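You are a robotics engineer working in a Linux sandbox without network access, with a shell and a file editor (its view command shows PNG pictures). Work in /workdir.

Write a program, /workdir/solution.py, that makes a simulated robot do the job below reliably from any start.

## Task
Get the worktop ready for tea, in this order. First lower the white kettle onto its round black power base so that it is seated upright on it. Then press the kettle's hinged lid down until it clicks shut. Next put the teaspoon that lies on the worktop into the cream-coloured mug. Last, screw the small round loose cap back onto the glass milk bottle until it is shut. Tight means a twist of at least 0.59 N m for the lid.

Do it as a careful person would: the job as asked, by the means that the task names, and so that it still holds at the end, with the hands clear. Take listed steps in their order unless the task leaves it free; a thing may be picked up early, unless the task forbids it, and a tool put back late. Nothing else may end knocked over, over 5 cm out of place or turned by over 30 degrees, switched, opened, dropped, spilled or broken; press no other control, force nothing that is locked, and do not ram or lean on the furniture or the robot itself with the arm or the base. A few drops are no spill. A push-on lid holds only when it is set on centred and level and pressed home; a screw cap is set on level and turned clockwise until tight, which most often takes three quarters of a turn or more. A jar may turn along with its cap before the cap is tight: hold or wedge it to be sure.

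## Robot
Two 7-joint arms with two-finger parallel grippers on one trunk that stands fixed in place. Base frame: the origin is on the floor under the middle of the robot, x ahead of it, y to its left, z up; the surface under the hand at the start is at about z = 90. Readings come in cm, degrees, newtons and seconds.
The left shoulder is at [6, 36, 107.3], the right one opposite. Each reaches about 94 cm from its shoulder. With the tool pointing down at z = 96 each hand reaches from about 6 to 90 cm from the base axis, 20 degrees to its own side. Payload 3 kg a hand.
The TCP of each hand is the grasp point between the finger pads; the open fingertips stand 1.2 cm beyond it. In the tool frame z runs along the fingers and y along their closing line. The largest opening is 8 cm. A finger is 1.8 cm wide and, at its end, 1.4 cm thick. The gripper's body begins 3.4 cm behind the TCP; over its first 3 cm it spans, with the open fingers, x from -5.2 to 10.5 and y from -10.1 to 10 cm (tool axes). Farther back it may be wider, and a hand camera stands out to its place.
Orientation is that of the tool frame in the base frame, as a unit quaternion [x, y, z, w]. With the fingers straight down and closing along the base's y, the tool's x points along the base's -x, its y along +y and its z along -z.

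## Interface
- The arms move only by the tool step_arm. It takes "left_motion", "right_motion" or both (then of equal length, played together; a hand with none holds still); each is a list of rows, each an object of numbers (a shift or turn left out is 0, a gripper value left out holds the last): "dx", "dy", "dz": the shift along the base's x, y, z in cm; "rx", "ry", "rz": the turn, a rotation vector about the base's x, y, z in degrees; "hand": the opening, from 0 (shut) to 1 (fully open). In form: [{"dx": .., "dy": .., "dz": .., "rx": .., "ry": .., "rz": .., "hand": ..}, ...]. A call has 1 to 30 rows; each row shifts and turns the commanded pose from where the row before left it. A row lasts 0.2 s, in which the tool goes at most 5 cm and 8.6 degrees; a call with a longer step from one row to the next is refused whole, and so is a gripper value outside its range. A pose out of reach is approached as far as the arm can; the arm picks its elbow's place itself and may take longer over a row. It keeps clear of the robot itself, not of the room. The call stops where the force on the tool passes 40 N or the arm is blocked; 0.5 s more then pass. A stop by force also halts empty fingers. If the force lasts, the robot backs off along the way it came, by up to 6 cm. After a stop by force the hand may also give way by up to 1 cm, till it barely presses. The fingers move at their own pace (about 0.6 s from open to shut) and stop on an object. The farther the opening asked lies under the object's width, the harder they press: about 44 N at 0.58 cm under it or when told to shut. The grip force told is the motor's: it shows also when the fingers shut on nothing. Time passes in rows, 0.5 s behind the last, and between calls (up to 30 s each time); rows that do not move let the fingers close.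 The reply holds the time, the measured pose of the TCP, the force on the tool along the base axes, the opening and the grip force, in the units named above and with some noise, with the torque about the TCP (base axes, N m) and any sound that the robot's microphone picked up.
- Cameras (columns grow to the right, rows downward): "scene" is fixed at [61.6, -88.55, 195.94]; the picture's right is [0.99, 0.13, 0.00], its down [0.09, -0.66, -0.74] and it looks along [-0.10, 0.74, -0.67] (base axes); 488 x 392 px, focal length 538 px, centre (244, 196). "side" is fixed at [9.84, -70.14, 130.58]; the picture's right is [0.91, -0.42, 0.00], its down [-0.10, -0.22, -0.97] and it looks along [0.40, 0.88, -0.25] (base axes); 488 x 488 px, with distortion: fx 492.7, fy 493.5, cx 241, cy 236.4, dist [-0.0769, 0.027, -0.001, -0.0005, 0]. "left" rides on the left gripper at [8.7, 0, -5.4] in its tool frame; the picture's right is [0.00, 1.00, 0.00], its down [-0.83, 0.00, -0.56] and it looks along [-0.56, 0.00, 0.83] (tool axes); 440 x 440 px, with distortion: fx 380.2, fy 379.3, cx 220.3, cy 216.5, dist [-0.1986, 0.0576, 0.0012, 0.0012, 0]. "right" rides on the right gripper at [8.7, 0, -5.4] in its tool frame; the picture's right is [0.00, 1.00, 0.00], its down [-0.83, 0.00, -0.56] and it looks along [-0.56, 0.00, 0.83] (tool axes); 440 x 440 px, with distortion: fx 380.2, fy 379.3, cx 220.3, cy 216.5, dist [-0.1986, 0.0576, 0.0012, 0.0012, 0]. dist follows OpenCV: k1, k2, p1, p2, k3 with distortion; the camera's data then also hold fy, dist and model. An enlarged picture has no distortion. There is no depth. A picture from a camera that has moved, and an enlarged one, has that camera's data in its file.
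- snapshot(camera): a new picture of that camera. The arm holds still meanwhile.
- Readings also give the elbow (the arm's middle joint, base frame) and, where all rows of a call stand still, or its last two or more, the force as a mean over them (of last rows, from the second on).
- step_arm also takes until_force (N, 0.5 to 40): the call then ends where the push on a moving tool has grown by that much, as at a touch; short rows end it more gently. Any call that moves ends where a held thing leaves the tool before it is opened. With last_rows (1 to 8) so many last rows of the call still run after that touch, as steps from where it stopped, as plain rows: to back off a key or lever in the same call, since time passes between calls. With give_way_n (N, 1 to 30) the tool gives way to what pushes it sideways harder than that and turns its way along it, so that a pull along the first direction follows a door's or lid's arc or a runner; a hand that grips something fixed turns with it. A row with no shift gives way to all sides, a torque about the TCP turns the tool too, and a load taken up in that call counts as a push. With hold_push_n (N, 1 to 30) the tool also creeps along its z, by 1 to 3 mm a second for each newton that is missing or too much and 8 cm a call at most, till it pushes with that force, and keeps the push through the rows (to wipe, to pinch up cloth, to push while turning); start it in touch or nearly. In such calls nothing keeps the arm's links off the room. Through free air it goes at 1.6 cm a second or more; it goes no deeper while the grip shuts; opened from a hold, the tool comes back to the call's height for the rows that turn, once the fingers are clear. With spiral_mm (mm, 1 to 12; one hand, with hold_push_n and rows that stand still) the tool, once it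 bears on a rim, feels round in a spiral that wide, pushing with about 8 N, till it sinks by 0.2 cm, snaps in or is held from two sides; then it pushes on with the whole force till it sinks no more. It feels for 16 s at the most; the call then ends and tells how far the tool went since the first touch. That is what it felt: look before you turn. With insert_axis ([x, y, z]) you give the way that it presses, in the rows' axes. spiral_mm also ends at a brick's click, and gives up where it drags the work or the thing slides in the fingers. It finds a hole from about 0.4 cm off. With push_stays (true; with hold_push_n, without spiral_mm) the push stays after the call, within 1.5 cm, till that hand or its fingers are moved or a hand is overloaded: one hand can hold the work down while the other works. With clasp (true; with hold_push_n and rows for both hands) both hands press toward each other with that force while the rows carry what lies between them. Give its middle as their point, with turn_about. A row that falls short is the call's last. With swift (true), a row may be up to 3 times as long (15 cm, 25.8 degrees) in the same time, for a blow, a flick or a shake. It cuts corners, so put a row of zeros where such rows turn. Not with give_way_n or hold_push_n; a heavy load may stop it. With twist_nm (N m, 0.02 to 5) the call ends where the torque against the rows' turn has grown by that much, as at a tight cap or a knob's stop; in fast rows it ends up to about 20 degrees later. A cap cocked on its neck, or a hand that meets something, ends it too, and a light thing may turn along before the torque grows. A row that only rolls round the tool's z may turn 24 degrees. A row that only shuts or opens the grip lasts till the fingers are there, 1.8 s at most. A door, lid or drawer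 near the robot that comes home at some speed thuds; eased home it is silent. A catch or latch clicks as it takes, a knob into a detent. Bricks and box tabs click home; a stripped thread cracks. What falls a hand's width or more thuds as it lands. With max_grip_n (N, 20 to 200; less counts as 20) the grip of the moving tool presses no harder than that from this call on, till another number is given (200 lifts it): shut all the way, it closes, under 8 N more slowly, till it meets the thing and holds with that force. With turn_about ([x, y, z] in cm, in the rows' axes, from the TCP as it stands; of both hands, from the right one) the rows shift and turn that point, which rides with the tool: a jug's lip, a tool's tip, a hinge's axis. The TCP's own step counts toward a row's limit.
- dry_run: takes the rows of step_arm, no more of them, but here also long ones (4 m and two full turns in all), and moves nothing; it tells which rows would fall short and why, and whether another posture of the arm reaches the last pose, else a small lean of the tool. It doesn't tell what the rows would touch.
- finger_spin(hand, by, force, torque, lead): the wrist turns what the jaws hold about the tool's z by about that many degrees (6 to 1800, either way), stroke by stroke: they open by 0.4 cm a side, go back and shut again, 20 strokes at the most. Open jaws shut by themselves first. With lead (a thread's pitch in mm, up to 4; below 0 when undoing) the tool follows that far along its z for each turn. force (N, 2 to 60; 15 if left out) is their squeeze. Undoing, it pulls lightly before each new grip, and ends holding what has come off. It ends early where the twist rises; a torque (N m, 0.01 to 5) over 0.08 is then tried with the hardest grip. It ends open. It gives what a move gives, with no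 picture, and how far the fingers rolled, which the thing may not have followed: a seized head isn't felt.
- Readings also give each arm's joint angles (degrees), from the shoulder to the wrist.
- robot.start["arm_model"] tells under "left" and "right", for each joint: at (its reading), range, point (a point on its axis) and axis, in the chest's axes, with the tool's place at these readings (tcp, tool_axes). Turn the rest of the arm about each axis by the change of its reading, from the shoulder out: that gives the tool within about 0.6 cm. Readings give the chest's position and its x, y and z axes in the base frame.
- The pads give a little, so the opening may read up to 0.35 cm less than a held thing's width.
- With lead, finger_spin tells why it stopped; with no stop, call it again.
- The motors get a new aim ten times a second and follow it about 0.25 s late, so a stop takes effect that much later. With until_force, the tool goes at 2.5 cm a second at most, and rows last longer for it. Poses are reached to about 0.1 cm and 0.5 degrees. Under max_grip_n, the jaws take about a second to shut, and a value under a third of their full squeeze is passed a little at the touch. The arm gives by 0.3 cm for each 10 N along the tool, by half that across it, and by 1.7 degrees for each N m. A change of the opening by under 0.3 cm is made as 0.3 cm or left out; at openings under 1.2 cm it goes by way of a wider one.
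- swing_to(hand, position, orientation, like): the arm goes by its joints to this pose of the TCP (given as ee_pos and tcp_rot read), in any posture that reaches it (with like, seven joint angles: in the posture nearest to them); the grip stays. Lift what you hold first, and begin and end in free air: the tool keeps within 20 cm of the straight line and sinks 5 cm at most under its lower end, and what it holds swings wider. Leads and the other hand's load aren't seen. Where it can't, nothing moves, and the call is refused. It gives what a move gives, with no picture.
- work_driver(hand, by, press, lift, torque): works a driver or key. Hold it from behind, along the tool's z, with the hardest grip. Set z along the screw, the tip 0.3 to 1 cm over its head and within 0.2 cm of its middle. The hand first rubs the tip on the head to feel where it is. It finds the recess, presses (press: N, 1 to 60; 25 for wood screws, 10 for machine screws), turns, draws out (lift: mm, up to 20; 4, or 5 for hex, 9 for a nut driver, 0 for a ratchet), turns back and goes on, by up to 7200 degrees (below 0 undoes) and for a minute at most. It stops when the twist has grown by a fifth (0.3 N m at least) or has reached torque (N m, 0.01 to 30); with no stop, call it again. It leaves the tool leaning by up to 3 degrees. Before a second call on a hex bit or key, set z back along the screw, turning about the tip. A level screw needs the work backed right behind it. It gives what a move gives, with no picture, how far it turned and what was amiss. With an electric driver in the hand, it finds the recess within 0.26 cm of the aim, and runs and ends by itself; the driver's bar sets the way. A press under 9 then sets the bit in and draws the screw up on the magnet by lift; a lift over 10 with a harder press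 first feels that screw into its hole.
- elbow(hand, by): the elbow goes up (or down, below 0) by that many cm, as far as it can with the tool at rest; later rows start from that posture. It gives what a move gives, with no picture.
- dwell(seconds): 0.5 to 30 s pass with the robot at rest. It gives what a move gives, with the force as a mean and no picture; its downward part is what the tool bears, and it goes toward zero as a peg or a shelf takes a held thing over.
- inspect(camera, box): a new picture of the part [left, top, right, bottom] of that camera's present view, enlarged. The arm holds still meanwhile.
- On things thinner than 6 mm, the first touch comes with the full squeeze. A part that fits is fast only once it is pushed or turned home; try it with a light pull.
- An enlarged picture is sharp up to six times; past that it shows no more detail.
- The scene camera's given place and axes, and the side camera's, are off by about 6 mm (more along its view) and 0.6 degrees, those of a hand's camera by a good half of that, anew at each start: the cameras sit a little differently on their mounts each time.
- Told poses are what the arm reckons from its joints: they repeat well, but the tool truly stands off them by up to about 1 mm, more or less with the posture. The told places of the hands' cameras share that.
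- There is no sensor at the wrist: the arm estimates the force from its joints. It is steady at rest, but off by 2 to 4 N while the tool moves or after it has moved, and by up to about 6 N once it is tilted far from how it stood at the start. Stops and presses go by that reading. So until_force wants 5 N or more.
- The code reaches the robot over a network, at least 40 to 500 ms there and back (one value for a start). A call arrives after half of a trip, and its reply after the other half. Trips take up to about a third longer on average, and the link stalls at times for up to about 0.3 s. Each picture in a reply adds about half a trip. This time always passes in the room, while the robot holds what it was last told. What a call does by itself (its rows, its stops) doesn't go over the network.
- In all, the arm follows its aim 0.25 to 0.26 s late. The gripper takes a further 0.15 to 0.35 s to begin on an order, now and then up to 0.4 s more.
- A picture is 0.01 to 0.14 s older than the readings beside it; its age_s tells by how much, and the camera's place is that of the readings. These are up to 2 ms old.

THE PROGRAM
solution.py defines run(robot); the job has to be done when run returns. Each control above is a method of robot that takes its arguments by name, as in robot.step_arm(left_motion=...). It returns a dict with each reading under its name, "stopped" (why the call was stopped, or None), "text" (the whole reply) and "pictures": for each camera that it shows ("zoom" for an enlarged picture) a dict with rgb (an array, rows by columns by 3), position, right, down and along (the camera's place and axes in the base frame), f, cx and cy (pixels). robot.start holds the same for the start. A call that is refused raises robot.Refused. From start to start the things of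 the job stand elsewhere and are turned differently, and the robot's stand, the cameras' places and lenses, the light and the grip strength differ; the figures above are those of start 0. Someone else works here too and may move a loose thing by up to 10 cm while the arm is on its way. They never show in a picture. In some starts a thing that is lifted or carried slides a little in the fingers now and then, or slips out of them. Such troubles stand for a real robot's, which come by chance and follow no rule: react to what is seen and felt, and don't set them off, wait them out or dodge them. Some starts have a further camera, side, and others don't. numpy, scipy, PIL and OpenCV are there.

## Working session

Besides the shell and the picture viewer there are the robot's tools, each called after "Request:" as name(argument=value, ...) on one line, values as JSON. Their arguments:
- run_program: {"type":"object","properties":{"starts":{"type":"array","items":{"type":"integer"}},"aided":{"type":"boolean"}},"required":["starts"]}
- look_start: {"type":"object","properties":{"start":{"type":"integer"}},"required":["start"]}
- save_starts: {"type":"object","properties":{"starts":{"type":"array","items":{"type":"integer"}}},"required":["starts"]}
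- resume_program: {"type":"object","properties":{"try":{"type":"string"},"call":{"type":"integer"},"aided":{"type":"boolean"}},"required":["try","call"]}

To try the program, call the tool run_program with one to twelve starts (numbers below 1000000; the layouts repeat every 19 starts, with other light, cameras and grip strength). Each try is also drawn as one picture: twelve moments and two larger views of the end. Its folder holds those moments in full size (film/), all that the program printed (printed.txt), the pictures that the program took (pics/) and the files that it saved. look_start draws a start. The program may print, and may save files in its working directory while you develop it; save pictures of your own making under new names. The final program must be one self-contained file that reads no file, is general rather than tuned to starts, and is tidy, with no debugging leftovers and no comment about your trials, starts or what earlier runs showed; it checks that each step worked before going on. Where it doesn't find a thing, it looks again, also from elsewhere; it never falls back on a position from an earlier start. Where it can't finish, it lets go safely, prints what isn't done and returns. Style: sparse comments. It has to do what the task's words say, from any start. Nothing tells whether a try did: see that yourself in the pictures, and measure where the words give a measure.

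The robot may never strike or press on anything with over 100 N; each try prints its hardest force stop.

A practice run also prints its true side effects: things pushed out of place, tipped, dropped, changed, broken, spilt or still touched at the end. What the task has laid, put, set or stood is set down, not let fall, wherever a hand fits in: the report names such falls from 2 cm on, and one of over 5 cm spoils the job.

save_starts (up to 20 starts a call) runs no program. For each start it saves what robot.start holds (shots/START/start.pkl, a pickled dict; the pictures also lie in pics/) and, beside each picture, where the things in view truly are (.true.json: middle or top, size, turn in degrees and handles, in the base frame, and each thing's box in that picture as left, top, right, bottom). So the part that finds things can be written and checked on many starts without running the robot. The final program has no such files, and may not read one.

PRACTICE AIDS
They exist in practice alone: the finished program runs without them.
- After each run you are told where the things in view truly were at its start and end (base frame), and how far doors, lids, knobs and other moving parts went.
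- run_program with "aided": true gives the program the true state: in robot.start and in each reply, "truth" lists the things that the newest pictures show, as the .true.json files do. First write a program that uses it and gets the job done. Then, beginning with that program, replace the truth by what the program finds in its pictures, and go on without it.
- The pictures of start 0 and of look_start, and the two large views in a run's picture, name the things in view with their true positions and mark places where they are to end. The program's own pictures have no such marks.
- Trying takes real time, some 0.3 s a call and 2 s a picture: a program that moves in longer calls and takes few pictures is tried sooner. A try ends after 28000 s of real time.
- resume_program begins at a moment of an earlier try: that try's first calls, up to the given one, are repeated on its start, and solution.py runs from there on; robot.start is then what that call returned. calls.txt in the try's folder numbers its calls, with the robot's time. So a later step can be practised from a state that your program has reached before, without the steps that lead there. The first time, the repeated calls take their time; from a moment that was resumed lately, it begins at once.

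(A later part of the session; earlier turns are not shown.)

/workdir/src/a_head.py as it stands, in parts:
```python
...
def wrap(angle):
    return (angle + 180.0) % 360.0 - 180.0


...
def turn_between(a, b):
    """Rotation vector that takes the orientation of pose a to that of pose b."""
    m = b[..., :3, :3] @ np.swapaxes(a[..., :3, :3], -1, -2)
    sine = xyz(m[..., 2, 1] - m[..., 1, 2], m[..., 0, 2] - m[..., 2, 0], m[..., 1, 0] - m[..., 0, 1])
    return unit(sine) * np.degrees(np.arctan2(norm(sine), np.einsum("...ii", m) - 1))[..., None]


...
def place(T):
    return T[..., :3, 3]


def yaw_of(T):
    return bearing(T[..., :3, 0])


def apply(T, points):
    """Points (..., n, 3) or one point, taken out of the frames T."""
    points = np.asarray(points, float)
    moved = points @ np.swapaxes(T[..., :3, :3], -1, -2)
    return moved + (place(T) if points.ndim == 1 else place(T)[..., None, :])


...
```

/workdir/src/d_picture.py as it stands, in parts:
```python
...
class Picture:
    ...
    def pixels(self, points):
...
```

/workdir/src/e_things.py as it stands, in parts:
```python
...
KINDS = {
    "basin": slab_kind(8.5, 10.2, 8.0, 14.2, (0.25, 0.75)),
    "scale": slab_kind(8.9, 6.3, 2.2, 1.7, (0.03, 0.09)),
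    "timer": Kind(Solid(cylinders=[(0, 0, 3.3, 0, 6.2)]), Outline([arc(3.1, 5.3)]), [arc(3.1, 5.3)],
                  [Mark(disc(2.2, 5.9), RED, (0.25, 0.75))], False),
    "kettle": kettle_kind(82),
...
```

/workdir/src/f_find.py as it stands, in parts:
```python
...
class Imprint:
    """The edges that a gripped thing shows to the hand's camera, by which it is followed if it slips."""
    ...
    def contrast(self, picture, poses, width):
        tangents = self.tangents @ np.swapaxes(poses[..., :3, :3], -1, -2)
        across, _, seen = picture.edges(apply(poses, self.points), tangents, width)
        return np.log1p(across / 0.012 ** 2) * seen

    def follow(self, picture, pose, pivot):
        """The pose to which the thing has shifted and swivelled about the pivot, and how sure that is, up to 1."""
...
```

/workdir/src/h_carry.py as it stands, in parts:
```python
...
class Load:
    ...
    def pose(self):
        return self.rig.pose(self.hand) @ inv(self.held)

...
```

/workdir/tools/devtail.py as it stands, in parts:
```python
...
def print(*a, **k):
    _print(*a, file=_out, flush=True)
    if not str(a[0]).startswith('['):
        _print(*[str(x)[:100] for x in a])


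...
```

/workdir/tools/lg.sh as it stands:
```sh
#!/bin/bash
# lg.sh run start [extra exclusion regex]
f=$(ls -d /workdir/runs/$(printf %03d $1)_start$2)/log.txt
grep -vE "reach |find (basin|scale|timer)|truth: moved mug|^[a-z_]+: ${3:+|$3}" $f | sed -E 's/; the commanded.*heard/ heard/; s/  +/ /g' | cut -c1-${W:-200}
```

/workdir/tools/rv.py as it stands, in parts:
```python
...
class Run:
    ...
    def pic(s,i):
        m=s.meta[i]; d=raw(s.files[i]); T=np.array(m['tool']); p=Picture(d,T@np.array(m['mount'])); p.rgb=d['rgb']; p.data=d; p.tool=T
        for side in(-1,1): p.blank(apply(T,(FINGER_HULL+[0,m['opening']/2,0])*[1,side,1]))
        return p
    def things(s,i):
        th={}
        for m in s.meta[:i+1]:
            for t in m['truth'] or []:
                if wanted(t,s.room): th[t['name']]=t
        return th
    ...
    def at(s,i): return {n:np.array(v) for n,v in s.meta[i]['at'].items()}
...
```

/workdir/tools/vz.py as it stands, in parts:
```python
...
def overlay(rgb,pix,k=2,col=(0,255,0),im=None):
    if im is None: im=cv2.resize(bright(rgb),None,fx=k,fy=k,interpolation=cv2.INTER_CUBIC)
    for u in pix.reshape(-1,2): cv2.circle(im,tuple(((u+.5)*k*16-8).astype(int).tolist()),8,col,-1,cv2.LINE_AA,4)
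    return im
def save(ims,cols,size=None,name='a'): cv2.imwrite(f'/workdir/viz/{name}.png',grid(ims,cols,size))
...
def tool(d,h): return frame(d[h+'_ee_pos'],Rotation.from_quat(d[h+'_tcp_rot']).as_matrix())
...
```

```bash
cd /workdir; for s in 13 18; do W=700 tools/lg.sh 36 $s "find (mug|cap|spoon|bottle)|truth: moved"; done
```

```text
[ 4.1 #4 p2] room [114.82 56.3 90. ] -0.3580986219567646
[ 4.1 #4 p2] ===== seat_kettle
[ 27.0 #19 p7] find kettle 0.62 err [0.51 0. 0. ] yaw -1.3 tilt 0
[ 27.0 #19 p7] find base 0.51 err [ 0.76 -0.2 0. ] yaw -0.0 tilt None
[ 43.0 #21 p7] surveyed; room [115.22 56.1 90. ] -0.07161972439135288 None
[ 46.4 #24 p8] find kettle 0.65 err [ 0.4 -0.07 0. ] yaw -0.9 tilt 0
[ 52.3 #27 p9] find base 0.80 err [-0.14 -0.32 0. ] yaw -0.0 tilt 0
[ 52.3 #27 p9] carry kettle left from [51.34 43.87 90. ] yaw [-63. -86.] to [92.46 44.28 91.7 ] entry [3.3 1.7] lifts [1 1 1 1 4 4 4 8 8 8 8 8] open 4.6
[ 69.4 #32 p10] confirm kettle 0.62 err [0.19 0.05 0. ] yaw -2.1 tilt 0
[ 75.1 #35 p11] confirm kettle 0.52 err [0.17 0.09 0. ] yaw -1.9 tilt 0
[ 81.8 #37 p11] grip left 2.47 37.5 [ 54.75 36.08 107.97]
[107.5 #54 p16] set_down left 1.14 [1.4, -0.9, -7.1] [-0.26, -0.02, 0.22] 2.45 | kettle [61.94 37.69 89.7 ] t 6 base [92.6 44.6 90. ] yaw 140.0 t 0
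[111.7 #56 p16] truth: kettle lid 81.7 -> -0.0
[111.7 #56 p16] step_arm stopped: heard: click
[116.2 #58 p16] legs [1.4 w2.47 s0.97 d0.0 a0 t0] [1.2 w2.47 s0.92 d0.0 a0 t1] [2.2 w2.47 s0.74 d2.9 a9 t0 LOOSE] [1.5 w2.47 s0.81 d0.6 a2 t6 LOOSE]
[116.2 #58 p16] TROUBLE the kettle slid in the fingers
[116.2 #58 p16] ===== seat_kettle
[147.8 #75 p21] find kettle 0.33 err [ 0.69 -0.06 0. ] yaw 86.4 tilt 0
[147.8 #75 p21] find base 0.43 err [0.46 0.43 0. ] yaw -0.0 tilt None
[168.6 #77 p21] surveyed; room [115.62 56.5 90. ] -0.6445775195221762 None
[171.9 #80 p22] find kettle 0.70 err [ 0.67 -0.23 0. ] yaw 86.0 tilt 0
[180.2 #84 p23] find base 0.86 err [-0.15 -0.23 0. ] yaw -0.0 tilt 0
[180.2 #84 p23] legs
[180.2 #84 p23] TROUBLE there is no way to carry the kettle
[180.2 #84 p23] final | kettle [62.39 37.45 90. ] t 0 base [92.6 44.6 90. ] yaw 140.0 t 0
[ 3.7 #4 p2] room [110.74 62.55 90. ] 0.6445775195221761
[ 3.7 #4 p2] ===== seat_kettle
[ 23.6 #20 p7] find kettle 0.65 err [0.15 0.29 0. ] yaw 0.7 tilt 0
[ 23.6 #20 p7] find base 0.61 err [0.45 0.08 0. ] yaw -0.0 tilt None
[ 40.8 #22 p7] surveyed; room [109.68 61.99 90. ] 0.31035213902919584 None
[ 44.0 #25 p8] find kettle 0.76 err [0.36 0.11 0. ] yaw -0.6 tilt 0
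[ 50.6 #29 p9] find base 0.76 err [-0.08 0.13 0. ] yaw -0.0 tilt 0
[ 50.6 #29 p9] carry kettle left from [50.06 38.51 90. ] yaw [ -91. -178.] to [95.32 52.23 91.7 ] entry [-7.6 -8.4] lifts [ 4 8 11 11 11 11 11 8 8 8 4 4] open 4.6
[ 69.0 #35 p10] confirm kettle 0.63 err [0.03 0.04 0. ] yaw 0.5 tilt 0
[ 73.9 #38 p11] confirm kettle 0.64 err [0.01 0.04 0. ] yaw 0.5 tilt 0
[ 79.0 #40 p11] grip left 2.43 48.0 [ 50.06 29.79 107.96]
[125.3 #74 p22] set_down left 0.32 [2.0, 1.0, -6.6] [-0.01, 0.23, 0.29] 2.38 | kettle [88. 44.01 91.7 ] t 2 base [95.4 52.1 90. ] yaw 57.0 t 0
[142.5 #81 p23] set_down left 0.78 [0.3, 0.5, -2.7] [-0.09, 0.43, 0.24] 2.39 | kettle [95.27 50.17 92. ] t 3 base [99. 51.6 90. ] yaw 37.0 t 0
[148.4 #83 p23] set_down left 0.36 [1.5, 0.3, -3.9] [0.08, 0.24, 0.52] 2.38 | kettle [92.43 49.56 91.8 ] t 2 base [99.4 51.8 90. ] yaw 34.0 t 0
[201.8 #120 p34] set_down left -0.13 [2.4, 1.2, -7.4] [-0.42, 0.23, 0.31] 2.38 | kettle [51.78 39.36 88.5 ] t 10 base [99.4 51.8 90. ] yaw 14.0 t None
[205.7 #122 p34] truth: kettle lid 82.0 -> -0.0
[205.7 #122 p34] step_arm stopped: heard: click
[208.4 #123 p34] legs [3.8 w2.43 s0.96 d0.1 a0 t1] [7.4 w2.43 s0.87 d0.0 a0 t0] [10.6 w2.43 s0.83 d0.1 a0 t0] [11.0 w2.43 s0.85 d0.0 a0 t0] [11.0 w2.43 s0.84 d0.1 a0 t0] [10.3 w2.38 s0.70 d0.1 a2 t1] [8.1 w2.38 s0.71 d0.5 a2 t2] [7.9 w2.38 s0.73 d0.3 a1 t1] [4.4 w2.38 s0.77 d0.2 a1 t0] [3.7 w2.38 s0.77 d0.2 a1 t0] [2.4 w2.39 s0.78 d2.5 a9 t4 LOOSE] [3.5 w2.38 s0.49 d1.3 a10 t1 LOOSE] [4.3 w2.38 s0.51 d0.3 a12 t2 LOOSE] [7.9 w2.38 s0.49 d0.7 a11 t2 LOOSE] [7.8 w2.38 s0.52 d0.9 a11 t2 LOOSE] [10.3 w2.38 s0.54 d0.7 a12 t1 LOOSE] [11.0 w2.38 s0.54 d1.2 a11 t1 LOOSE] [11.0 w2.38 s0.53 d1.2 a11 t1 LOOSE] [10.8 w2.38 s0.54 d0.9 a12 t2 LOOSE] [7.3 w2.38 s0.56 d0.4 a12 t2 LOOSE] [3.3 w2.38 s0.59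 d1.6
[208.4 #123 p34] TROUBLE the base's recess is not to be felt
[208.4 #123 p34] ===== seat_kettle
[233.6 #140 p39] find kettle 0.48 err [-0.23 -0.07 0. ] yaw 0.8 tilt 0
[233.6 #140 p39] find base 0.67 err [-0.11 -0.22 0. ] yaw -0.0 tilt None
[252.0 #143 p39] surveyed; room [109.78 61.34 90. ] -0.21485917317405887 None
[255.9 #146 p40] find kettle 0.67 err [0.03 0.15 0. ] yaw 1.1 tilt 0
[264.3 #150 p41] find base 0.84 err [-0.02 -0.01 0. ] yaw -0.0 tilt 0
[264.3 #150 p41] legs
[264.3 #150 p41] TROUBLE there is no way to carry the kettle
[264.3 #150 p41] final | kettle [48.47 35.14 90. ] t 0 base [99.4 51.8 90. ] yaw 34.0 t 0
```

```bash
cd /workdir; cat > exp/imp.py <<'EOF'
import sys; sys.path.insert(0,'/workdir/tools')
from rv import *
r,s,i0=map(int,sys.argv[1:4]); R=Run(r,s); i0-=1
p0=R.pic(i0); pose0=R.at(i0)['kettle']; imp=Imprint(p0,KINDS['kettle'],pose0); held=inv(pose0)@p0.tool
def draw_(p,pose,col,im=None): return overlay(p.rgb,p.pixels(apply(pose,imp.points)),1.2,col,im)
ims=[draw_(p0,pose0,(0,255,0))]
for i in map(int,sys.argv[4:]):
    p=R.pic(i-1); pose=p.tool@inv(held); new,share=imp.follow(p,pose,place(held))
    s0=np.minimum(imp.contrast(p,pose,1.4),imp.first[1.4]).sum()/imp.first[1.4].sum()
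    k=R.things(i-1)['kettle']; print(i,'share %.2f unmoved %.2f'%(share,s0),'move',apply(inv(pose),place(new)).round(1),(pose[:3,:3].T@turn_between(pose,new)).round(1),'true centre in expected frame',apply(inv(pose),k['centre']).round(1),'tilt',k.get('tilt'),'yaw',wrap(k['yaw']-yaw_of(pose)).round(1))
    ims.append(draw_(p,new,(0,0,255),draw_(p,pose,(0,255,0))))
save(ims,3)
EOF
python3 exp/imp.py 36 13 12 13 14 15 16
```

```text
13 share 0.97 unmoved 0.98 move [ 0. -0. -0.] [-0. -0. -0.] true centre in expected frame [ 3.2 -0.2  9.9] tilt 0 yaw 2.0
14 share 0.92 unmoved 0.94 move [-0.  0.  0.] [ 0.   0.  -0.1] true centre in expected frame [ 3.1 -0.1  9.9] tilt 1 yaw 1.5
15 share 0.86 unmoved 0.87 move [ 0.1 -0.  -0. ] [-0.  -0.2 -0.2] true centre in expected frame [ 3.1 -0.1  9.9] tilt 0 yaw 1.6
16 share 0.86 unmoved 0.88 move [ 0.3 -0.1 -0.1] [-0.3 -0.5 -0. ] true centre in expected frame [ 3.2 -0.2  9.8] tilt 6 yaw 1.9
```

View /workdir/viz/a.png

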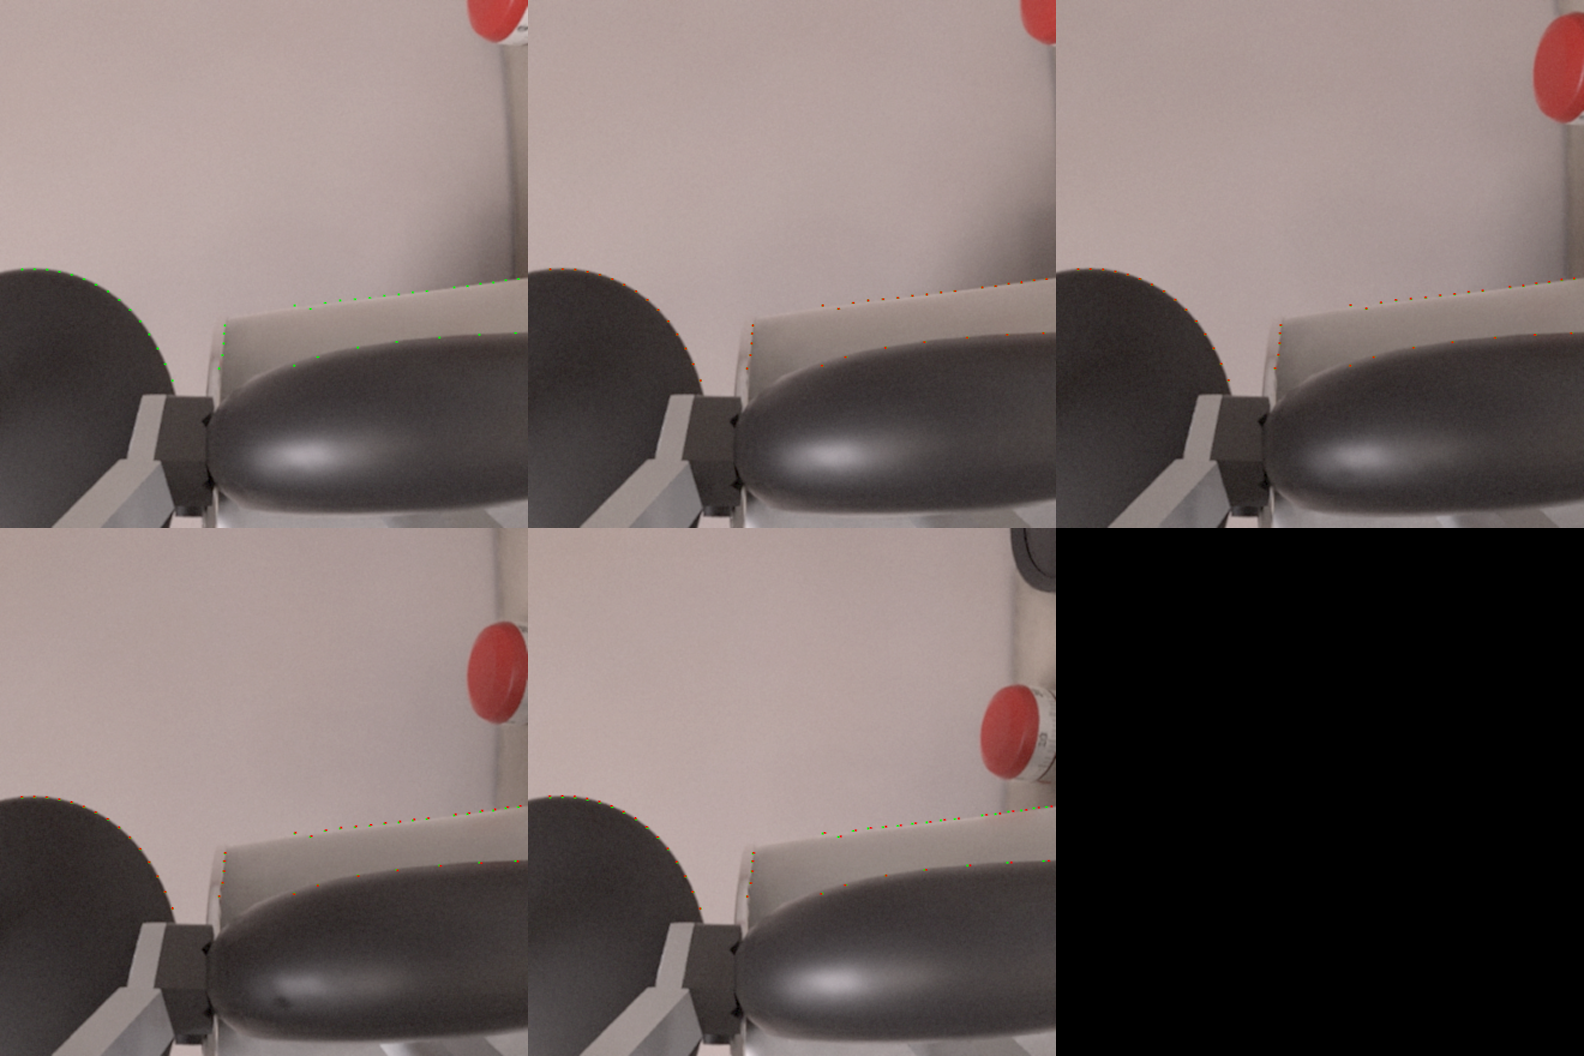

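```bash
cd /workdir && wc -l src/*.py && cat src/h_carry.py
```

```text
  161 src/a_head.py
  267 src/b_arm.py
  100 src/c_rig.py
  131 src/d_picture.py
  162 src/e_things.py
  209 src/f_find.py
  140 src/g_kitchen.py
  229 src/h_carry.py
  429 src/i_job.py
 1828 total


# ---------------------------------------------------------------- picking up and carrying

# Tool poses in the thing's frame, the opening to come with, the range of widths that mean a hold,
# and whether the hand's camera has the thing in full view.
Grasp = namedtuple("Grasp", "poses opening widths watched", defaults=[False])
Carry = namedtuple("Carry", "grasp track posture score")
LIFTS, ASKEW = (1.3, 3.7, 7.8, 11.0), 0.9
WEIGHTS = {"kettle": 10.8, "bottle": 4.0}


def by_handle(n):
    """Over and under the straight top of the handle, short of the bend that would make the kettle nod."""
    skew = RNG.choice([-1, 1], n) * draw(52, 75, n)
    bar = frame(xyz(9.6 - 0.9 / np.sin(np.radians(np.abs(skew))), 0, 17.98), turn(LEFT, -1))
    poses = bar @ backed(tool_pose((0, 0, 0), 180 + skew, 90, RNG.choice([-90, 90], n)), 0.3)
    return Grasp(poses, 4.6, (1.9, 3.1), True)


def by_rim(n):
    side = RNG.choice([-1, 1], n)
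    poses = tool_pose(xyz(0, 6.05 * side, 17.9), 0, draw(-5, 30, n), RNG.choice([0, 180], n))
    return Grasp(frame(place(poses), turn(AHEAD, 5 * side) @ poses[:, :3, :3]), 4.0, (0.1, 1.0))


def by_neck(n):
    return Grasp(tool_pose((0, 0, 16), draw(0, 360, n), draw(35, 75, n), RNG.choice([0, 180], n)), 7.0, (3.2, 4.9))


def either_way(swing):
    """Turns of nearly a half circle may go the other way round."""
    swing = wrap(swing)
    return swing - 360 * np.sign(swing) * (np.abs(swing) > draw(110, 250, len(swing)))


def rebased(track, start):
    """The track, bent a little so that it begins at the pose start."""
    part = np.r_[1, np.linspace(1, 0, len(track) - 3), 0, 0]
    return upright(place(track) + np.outer(part, place(start) - place(track[0])),
                   yaw_of(track) + part * wrap(yaw_of(start) - yaw_of(track[0])))


class Load:
    """A standing thing that a hand has just gripped. If its kind is given, the hand's camera keeps watch on it."""

    def __init__(self, rig, hand, name, pose, kind=None):
        self.rig, self.hand, self.name, self.width = rig, hand, name, rig.opening(hand)
        self.imprint = kind and Imprint(rig.snapshot(hand), kind, pose)
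        self.held = self.first = inv(pose) @ rig.pose(hand)

    def pose(self):
        return self.rig.pose(self.hand) @ inv(self.held)

    def upright_at(self, height):
        return upright(level(place(self.pose()), height), yaw_of(self.pose()))

    def is_fast(self):
        """Allows for what the thing has slipped in the fingers; tells whether that is little."""
        if self.imprint:
            pose, share = self.imprint.follow(self.rig.snapshot(self.hand), self.pose(), place(self.held))
            if share < 0.55:
                return False
            if norm(place(pose) - place(self.pose())) > 0.4:
                self.held = inv(pose) @ self.rig.pose(self.hand)
        return abs(self.rig.opening(self.hand) - self.width) < 0.3 and norm(turn_between(self.first, self.held)) < 8

    def take(self, poses):
        """Takes the thing through the poses and to the last one, even if it slips; tells whether it is still fast."""
        self.rig.move(self.hand, poses @ self.held, 1.5, 5.0, ease=2)
        fast = self.is_fast()
        if norm(place(self.pose()) - place(poses[-1])) > 0.4:
            self.rig.move(self.hand, poses[-1] @ self.held, 0.5, 2.0)
        return fast


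class Porter(Kitchen):
    """Takes hold of things, and carries the upright ones low over the worktop."""

    def __init__(self, rig):
        super().__init__(rig)
        self.origins = {}

    def room_around(self, name, poses):
        """The gap that a thing at each of the poses would have to all else."""
        shell = self.kinds[name].solid.shell
        return (distance_to(self.fixed(name), apply(poses, shell[:, :3])) - shell[:, 3]).min(-1)

    def tracks(self, name, start, goal, swing, entry=0.0):
        """Ways for a thing: up, over on a curve while it turns by swing, down at the entry's offset, to the goal."""
        n, part = len(swing), np.linspace(0, 1, 12)
        a, b, c = (np.broadcast_to(point, (n, 3))[:, None] for point in (place(start), goal + entry, goal))
        arch = 4 * part * (1 - part)
        bow = arch * (RNG.normal(0, 0.18, (n, 1)) + RNG.normal(0, 0.15, (n, 1)) * (1 - 2 * part))
        way = level(a + part[:, None] * (b - a) + bow[..., None] * np.cross(UP, b - a), TOP)
        lead = RNG.normal(0, 15 + 0.15 * np.abs(swing)) * self.kinds[name].turns
        yaws = yaw_of(start)[..., None] + swing[:, None] * part + lead[:, None] * arch
        shell = self.kinds[name].solid.shell
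        foot = shell[shell[:, 2] < 3]
        points, lifts = apply(upright(way, yaws), foot[:, :3]), np.full(yaws.shape, LIFTS[0])
        for tried, higher in zip([0, *LIFTS[1:]], LIFTS[1:]):
            gaps = distance_to(self.placed(name), points + tried * UP) - foot[:, 3]
            lifts[ndimage.binary_dilation(gaps.min(-1) < 0.9, [[1, 1, 1]])] = higher
        way[..., 2] += np.maximum(lifts, RNG.choice(LIFTS, (n, 1), p=[0.55, 0.15, 0.15, 0.15]))
        return upright(np.concatenate([a, way, b, c], 1), np.pad(yaws, ((0, 0), (1, 2)), "edge"))

    def carries(self, hand, name, grasp, track, merit=0.0):
        """Ranks the ways of carrying a thing, one for each pair of a grasp pose and a track."""
        held = track @ grasp.poses[:, None]
        paths = np.concatenate([chain(backed(held[:, 0], 9), (held[:, 0], 3))[:, :-1], held,
                                blend(held[:, -1], backed(held[:, -1], 8), 3)], 1)
        poses, solid = np.pad(track, ((0, 0), (3, 3), (0, 0), (0, 0)), "edge"), self.kinds[name].solid
        space = self.space(hand, name, opening=grasp.opening)
        index = space.passable(paths, Task(solid, poses))[:1500]
        gap = self.room_around(name, track[index, 1:-2])
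        inset = self.inset(track[index])
        fine = ((gap.min(1) > np.minimum(0.8, gap[:, [0, -1]].min(1).clip(0.1) - 0.3))
                & (inset.min(1) > np.minimum(5, inset[:, [0, -1]].min(1) - 0.5)))
        index, gap = index[fine], gap[fine]
        merit = (np.broadcast_to(merit, len(track))[index] + 0.3 * np.minimum(gap, 3).mean(1)
                 + np.minimum(gap.min(1), 1.5) - 2.0 * (place(track)[index, 1:-2, 2].mean(1) - TOP))
        return [Carry(grasp._replace(poses=grasp.poses[index[k]]), track[index[k]], posture, score)
                for k, posture, score in space.sift(paths[index], Task(solid, poses[index]), merit, tries=1500)]

    def has_hold(self, hand, grasp):
        return grasp.widths[0] <= self.rig.opening(hand) <= grasp.widths[1]

    def check_hold(self, hand, name, grasp):
        if not self.has_hold(hand, grasp):
            raise Trouble(f"the {hand} hand does not hold the {name}")

    def set_down(self, hand, name, tool):
        """Lowers the hand at the tool pose until it bears; tells how far above that pose this was."""
        self.rig.glide(hand, lifted(tool, -1.0), 0.2, until_force=max(5.0, WEIGHTS.get(name, 0) + 2.5))
        return place(self.rig.pose(hand))[2] - place(tool)[2]

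    def stand(self, load, pose):
        """Sets a load down; one that hangs askew is left to right itself between loosened fingers."""
        rig, hand, tool = self.rig, load.hand, pose @ load.held
        if self.set_down(hand, load.name, tool) > ASKEW:
            rig.grip(hand, rig.opening(hand) + 0.8)
            rig.glide(hand, tool, 0.2, until_force=12)
        else:
            rig.glide(hand, lifted(rig.pose(hand), np.clip(place(tool)[2] - place(rig.pose(hand))[2], -0.5, -0.1)), 0.1)

    @contextmanager
    def gripping(self, hand, name, grasp):
        """Closes in on a standing thing, looking as it goes, and grips it; in the end lets go and backs away."""
        rig, waiting, depth = self.rig, self.rig.pose(hand), None
        try:
            for distances in ([6, 4], [2, 0]):
                tool = self.confirm(name, rig.snapshot(hand)) @ grasp.poses
                rig.move(hand, np.array([backed(tool, distance) for distance in distances]), until_force=8)
            depth = 8
            rig.grip(hand, 0)
            self.check_hold(hand, name, grasp)
            yield
        finally:
            rig.grip(hand, grasp.opening)
            rig.glide(hand, backed(rig.pose(hand), depth) if depth else waiting, 1.5, ease=3)

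    def carry(self, hand, name, plans, land=None):
        """Carries a thing in short legs; if it slips or is held up, it is stood on the last free spot of its way."""
        if not plans:
            raise Trouble(f"there is no way to carry the {name}")
        self.rig.grip(hand, plans[0].grasp.opening)
        grasp, track, *_ = self.reach(hand, plans)
        with self.gripping(hand, name, grasp):
            track = rebased(track, self.at[name])
            self.origins.setdefault(name, track[0])
            load = Load(self.rig, hand, name, track[0], self.kinds[name] if grasp.watched else None)
            way, retreat = np.concatenate([track[1:2], resample(track[1:-2], 1.8, 8)]), [track[1], track[0]]
            try:
                for leg in np.split(way, range(1, len(way), 3)):
                    fast, end = load.take(leg), leg[-1]
                    retreat = [end, lifted(end, -LIFTS[0])] if place(end)[2] < TOP + 1.4 else [end, *retreat]
                    if not fast:
                        raise Trouble(f"the {name} slid in the fingers")
                land(load, *track[-2:]) if land else self.stand(load, track[-1])
                self.note(name, load.upright_at(place(track[-1])[2]))
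            except Trouble:
                with suppress(Trouble):
                    for pose in retreat[:-1]:
                        self.check_hold(hand, name, grasp)
                        load.take(pose[None])
                self.note(name, load.upright_at(place(retreat[-1])[2]))
                if self.has_hold(hand, grasp):
                    self.stand(load, self.at[name])
                raise

    def rise(self, hand):
        """Takes the hand straight up to the height at which it last waited; tells whether it got there."""
        tool = self.rig.pose(hand)
        return not self.rig.glide(hand, lifted(tool, max(0.1, self.waited[hand] - place(tool)[2])), 1.0, until_force=8)

    def bring(self, hand, name, held, plans):
        """Takes a small thing to a plan's posture, not over the basin or off the worktop; gives that plan."""
        if not self.rise(hand):
            raise Trouble(f"the {name} does not come free")
        shell = self.kinds[name].solid.shell
        pits = [(self.room, BRINK)] + [(pose, OVER_BASIN) for other, pose in self.at.items() if other == "basin"]
        return self.reach(hand, plans, self.space(hand).laden(np.c_[apply(inv(held), shell[:, :3]), shell[:, 3]], pits))

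    @contextmanager
    def holding(self, hand, name, grasp, plans):
        """Grips a small flat thing and gives the tool's pose in its frame; after trouble it is laid down again."""
        rig = self.rig
        rig.grip(hand, grasp.opening)
        plan = self.reach(hand, plans)
        pose, held = self.confirm(name, rig.snapshot(hand)), grasp.poses[plan.index]
        tool = pose @ held
        try:
            rig.move(hand, np.array([lifted(tool, 7), lifted(tool, 0.8)]), until_force=8)
            self.set_down(hand, name, tool)
            rig.move(hand, lifted(rig.pose(hand), 0.12))
            rig.grip(hand, 0)
            self.check_hold(hand, name, grasp)
            del self.at[name]
            yield inv(pose) @ rig.pose(hand)
        except Trouble:
            if self.has_hold(hand, grasp):
                with suppress(Trouble):
                    self.bring(hand, name, held, [plan])
                    self.note(name, pose)
                here = rig.pose(hand)
                rig.glide(hand, lifted(here, place(tool)[2] - 0.5 - place(here)[2]), 0.3, until_force=5)
            rig.grip(hand, grasp.opening)
            self.rise(hand)
            raise
```

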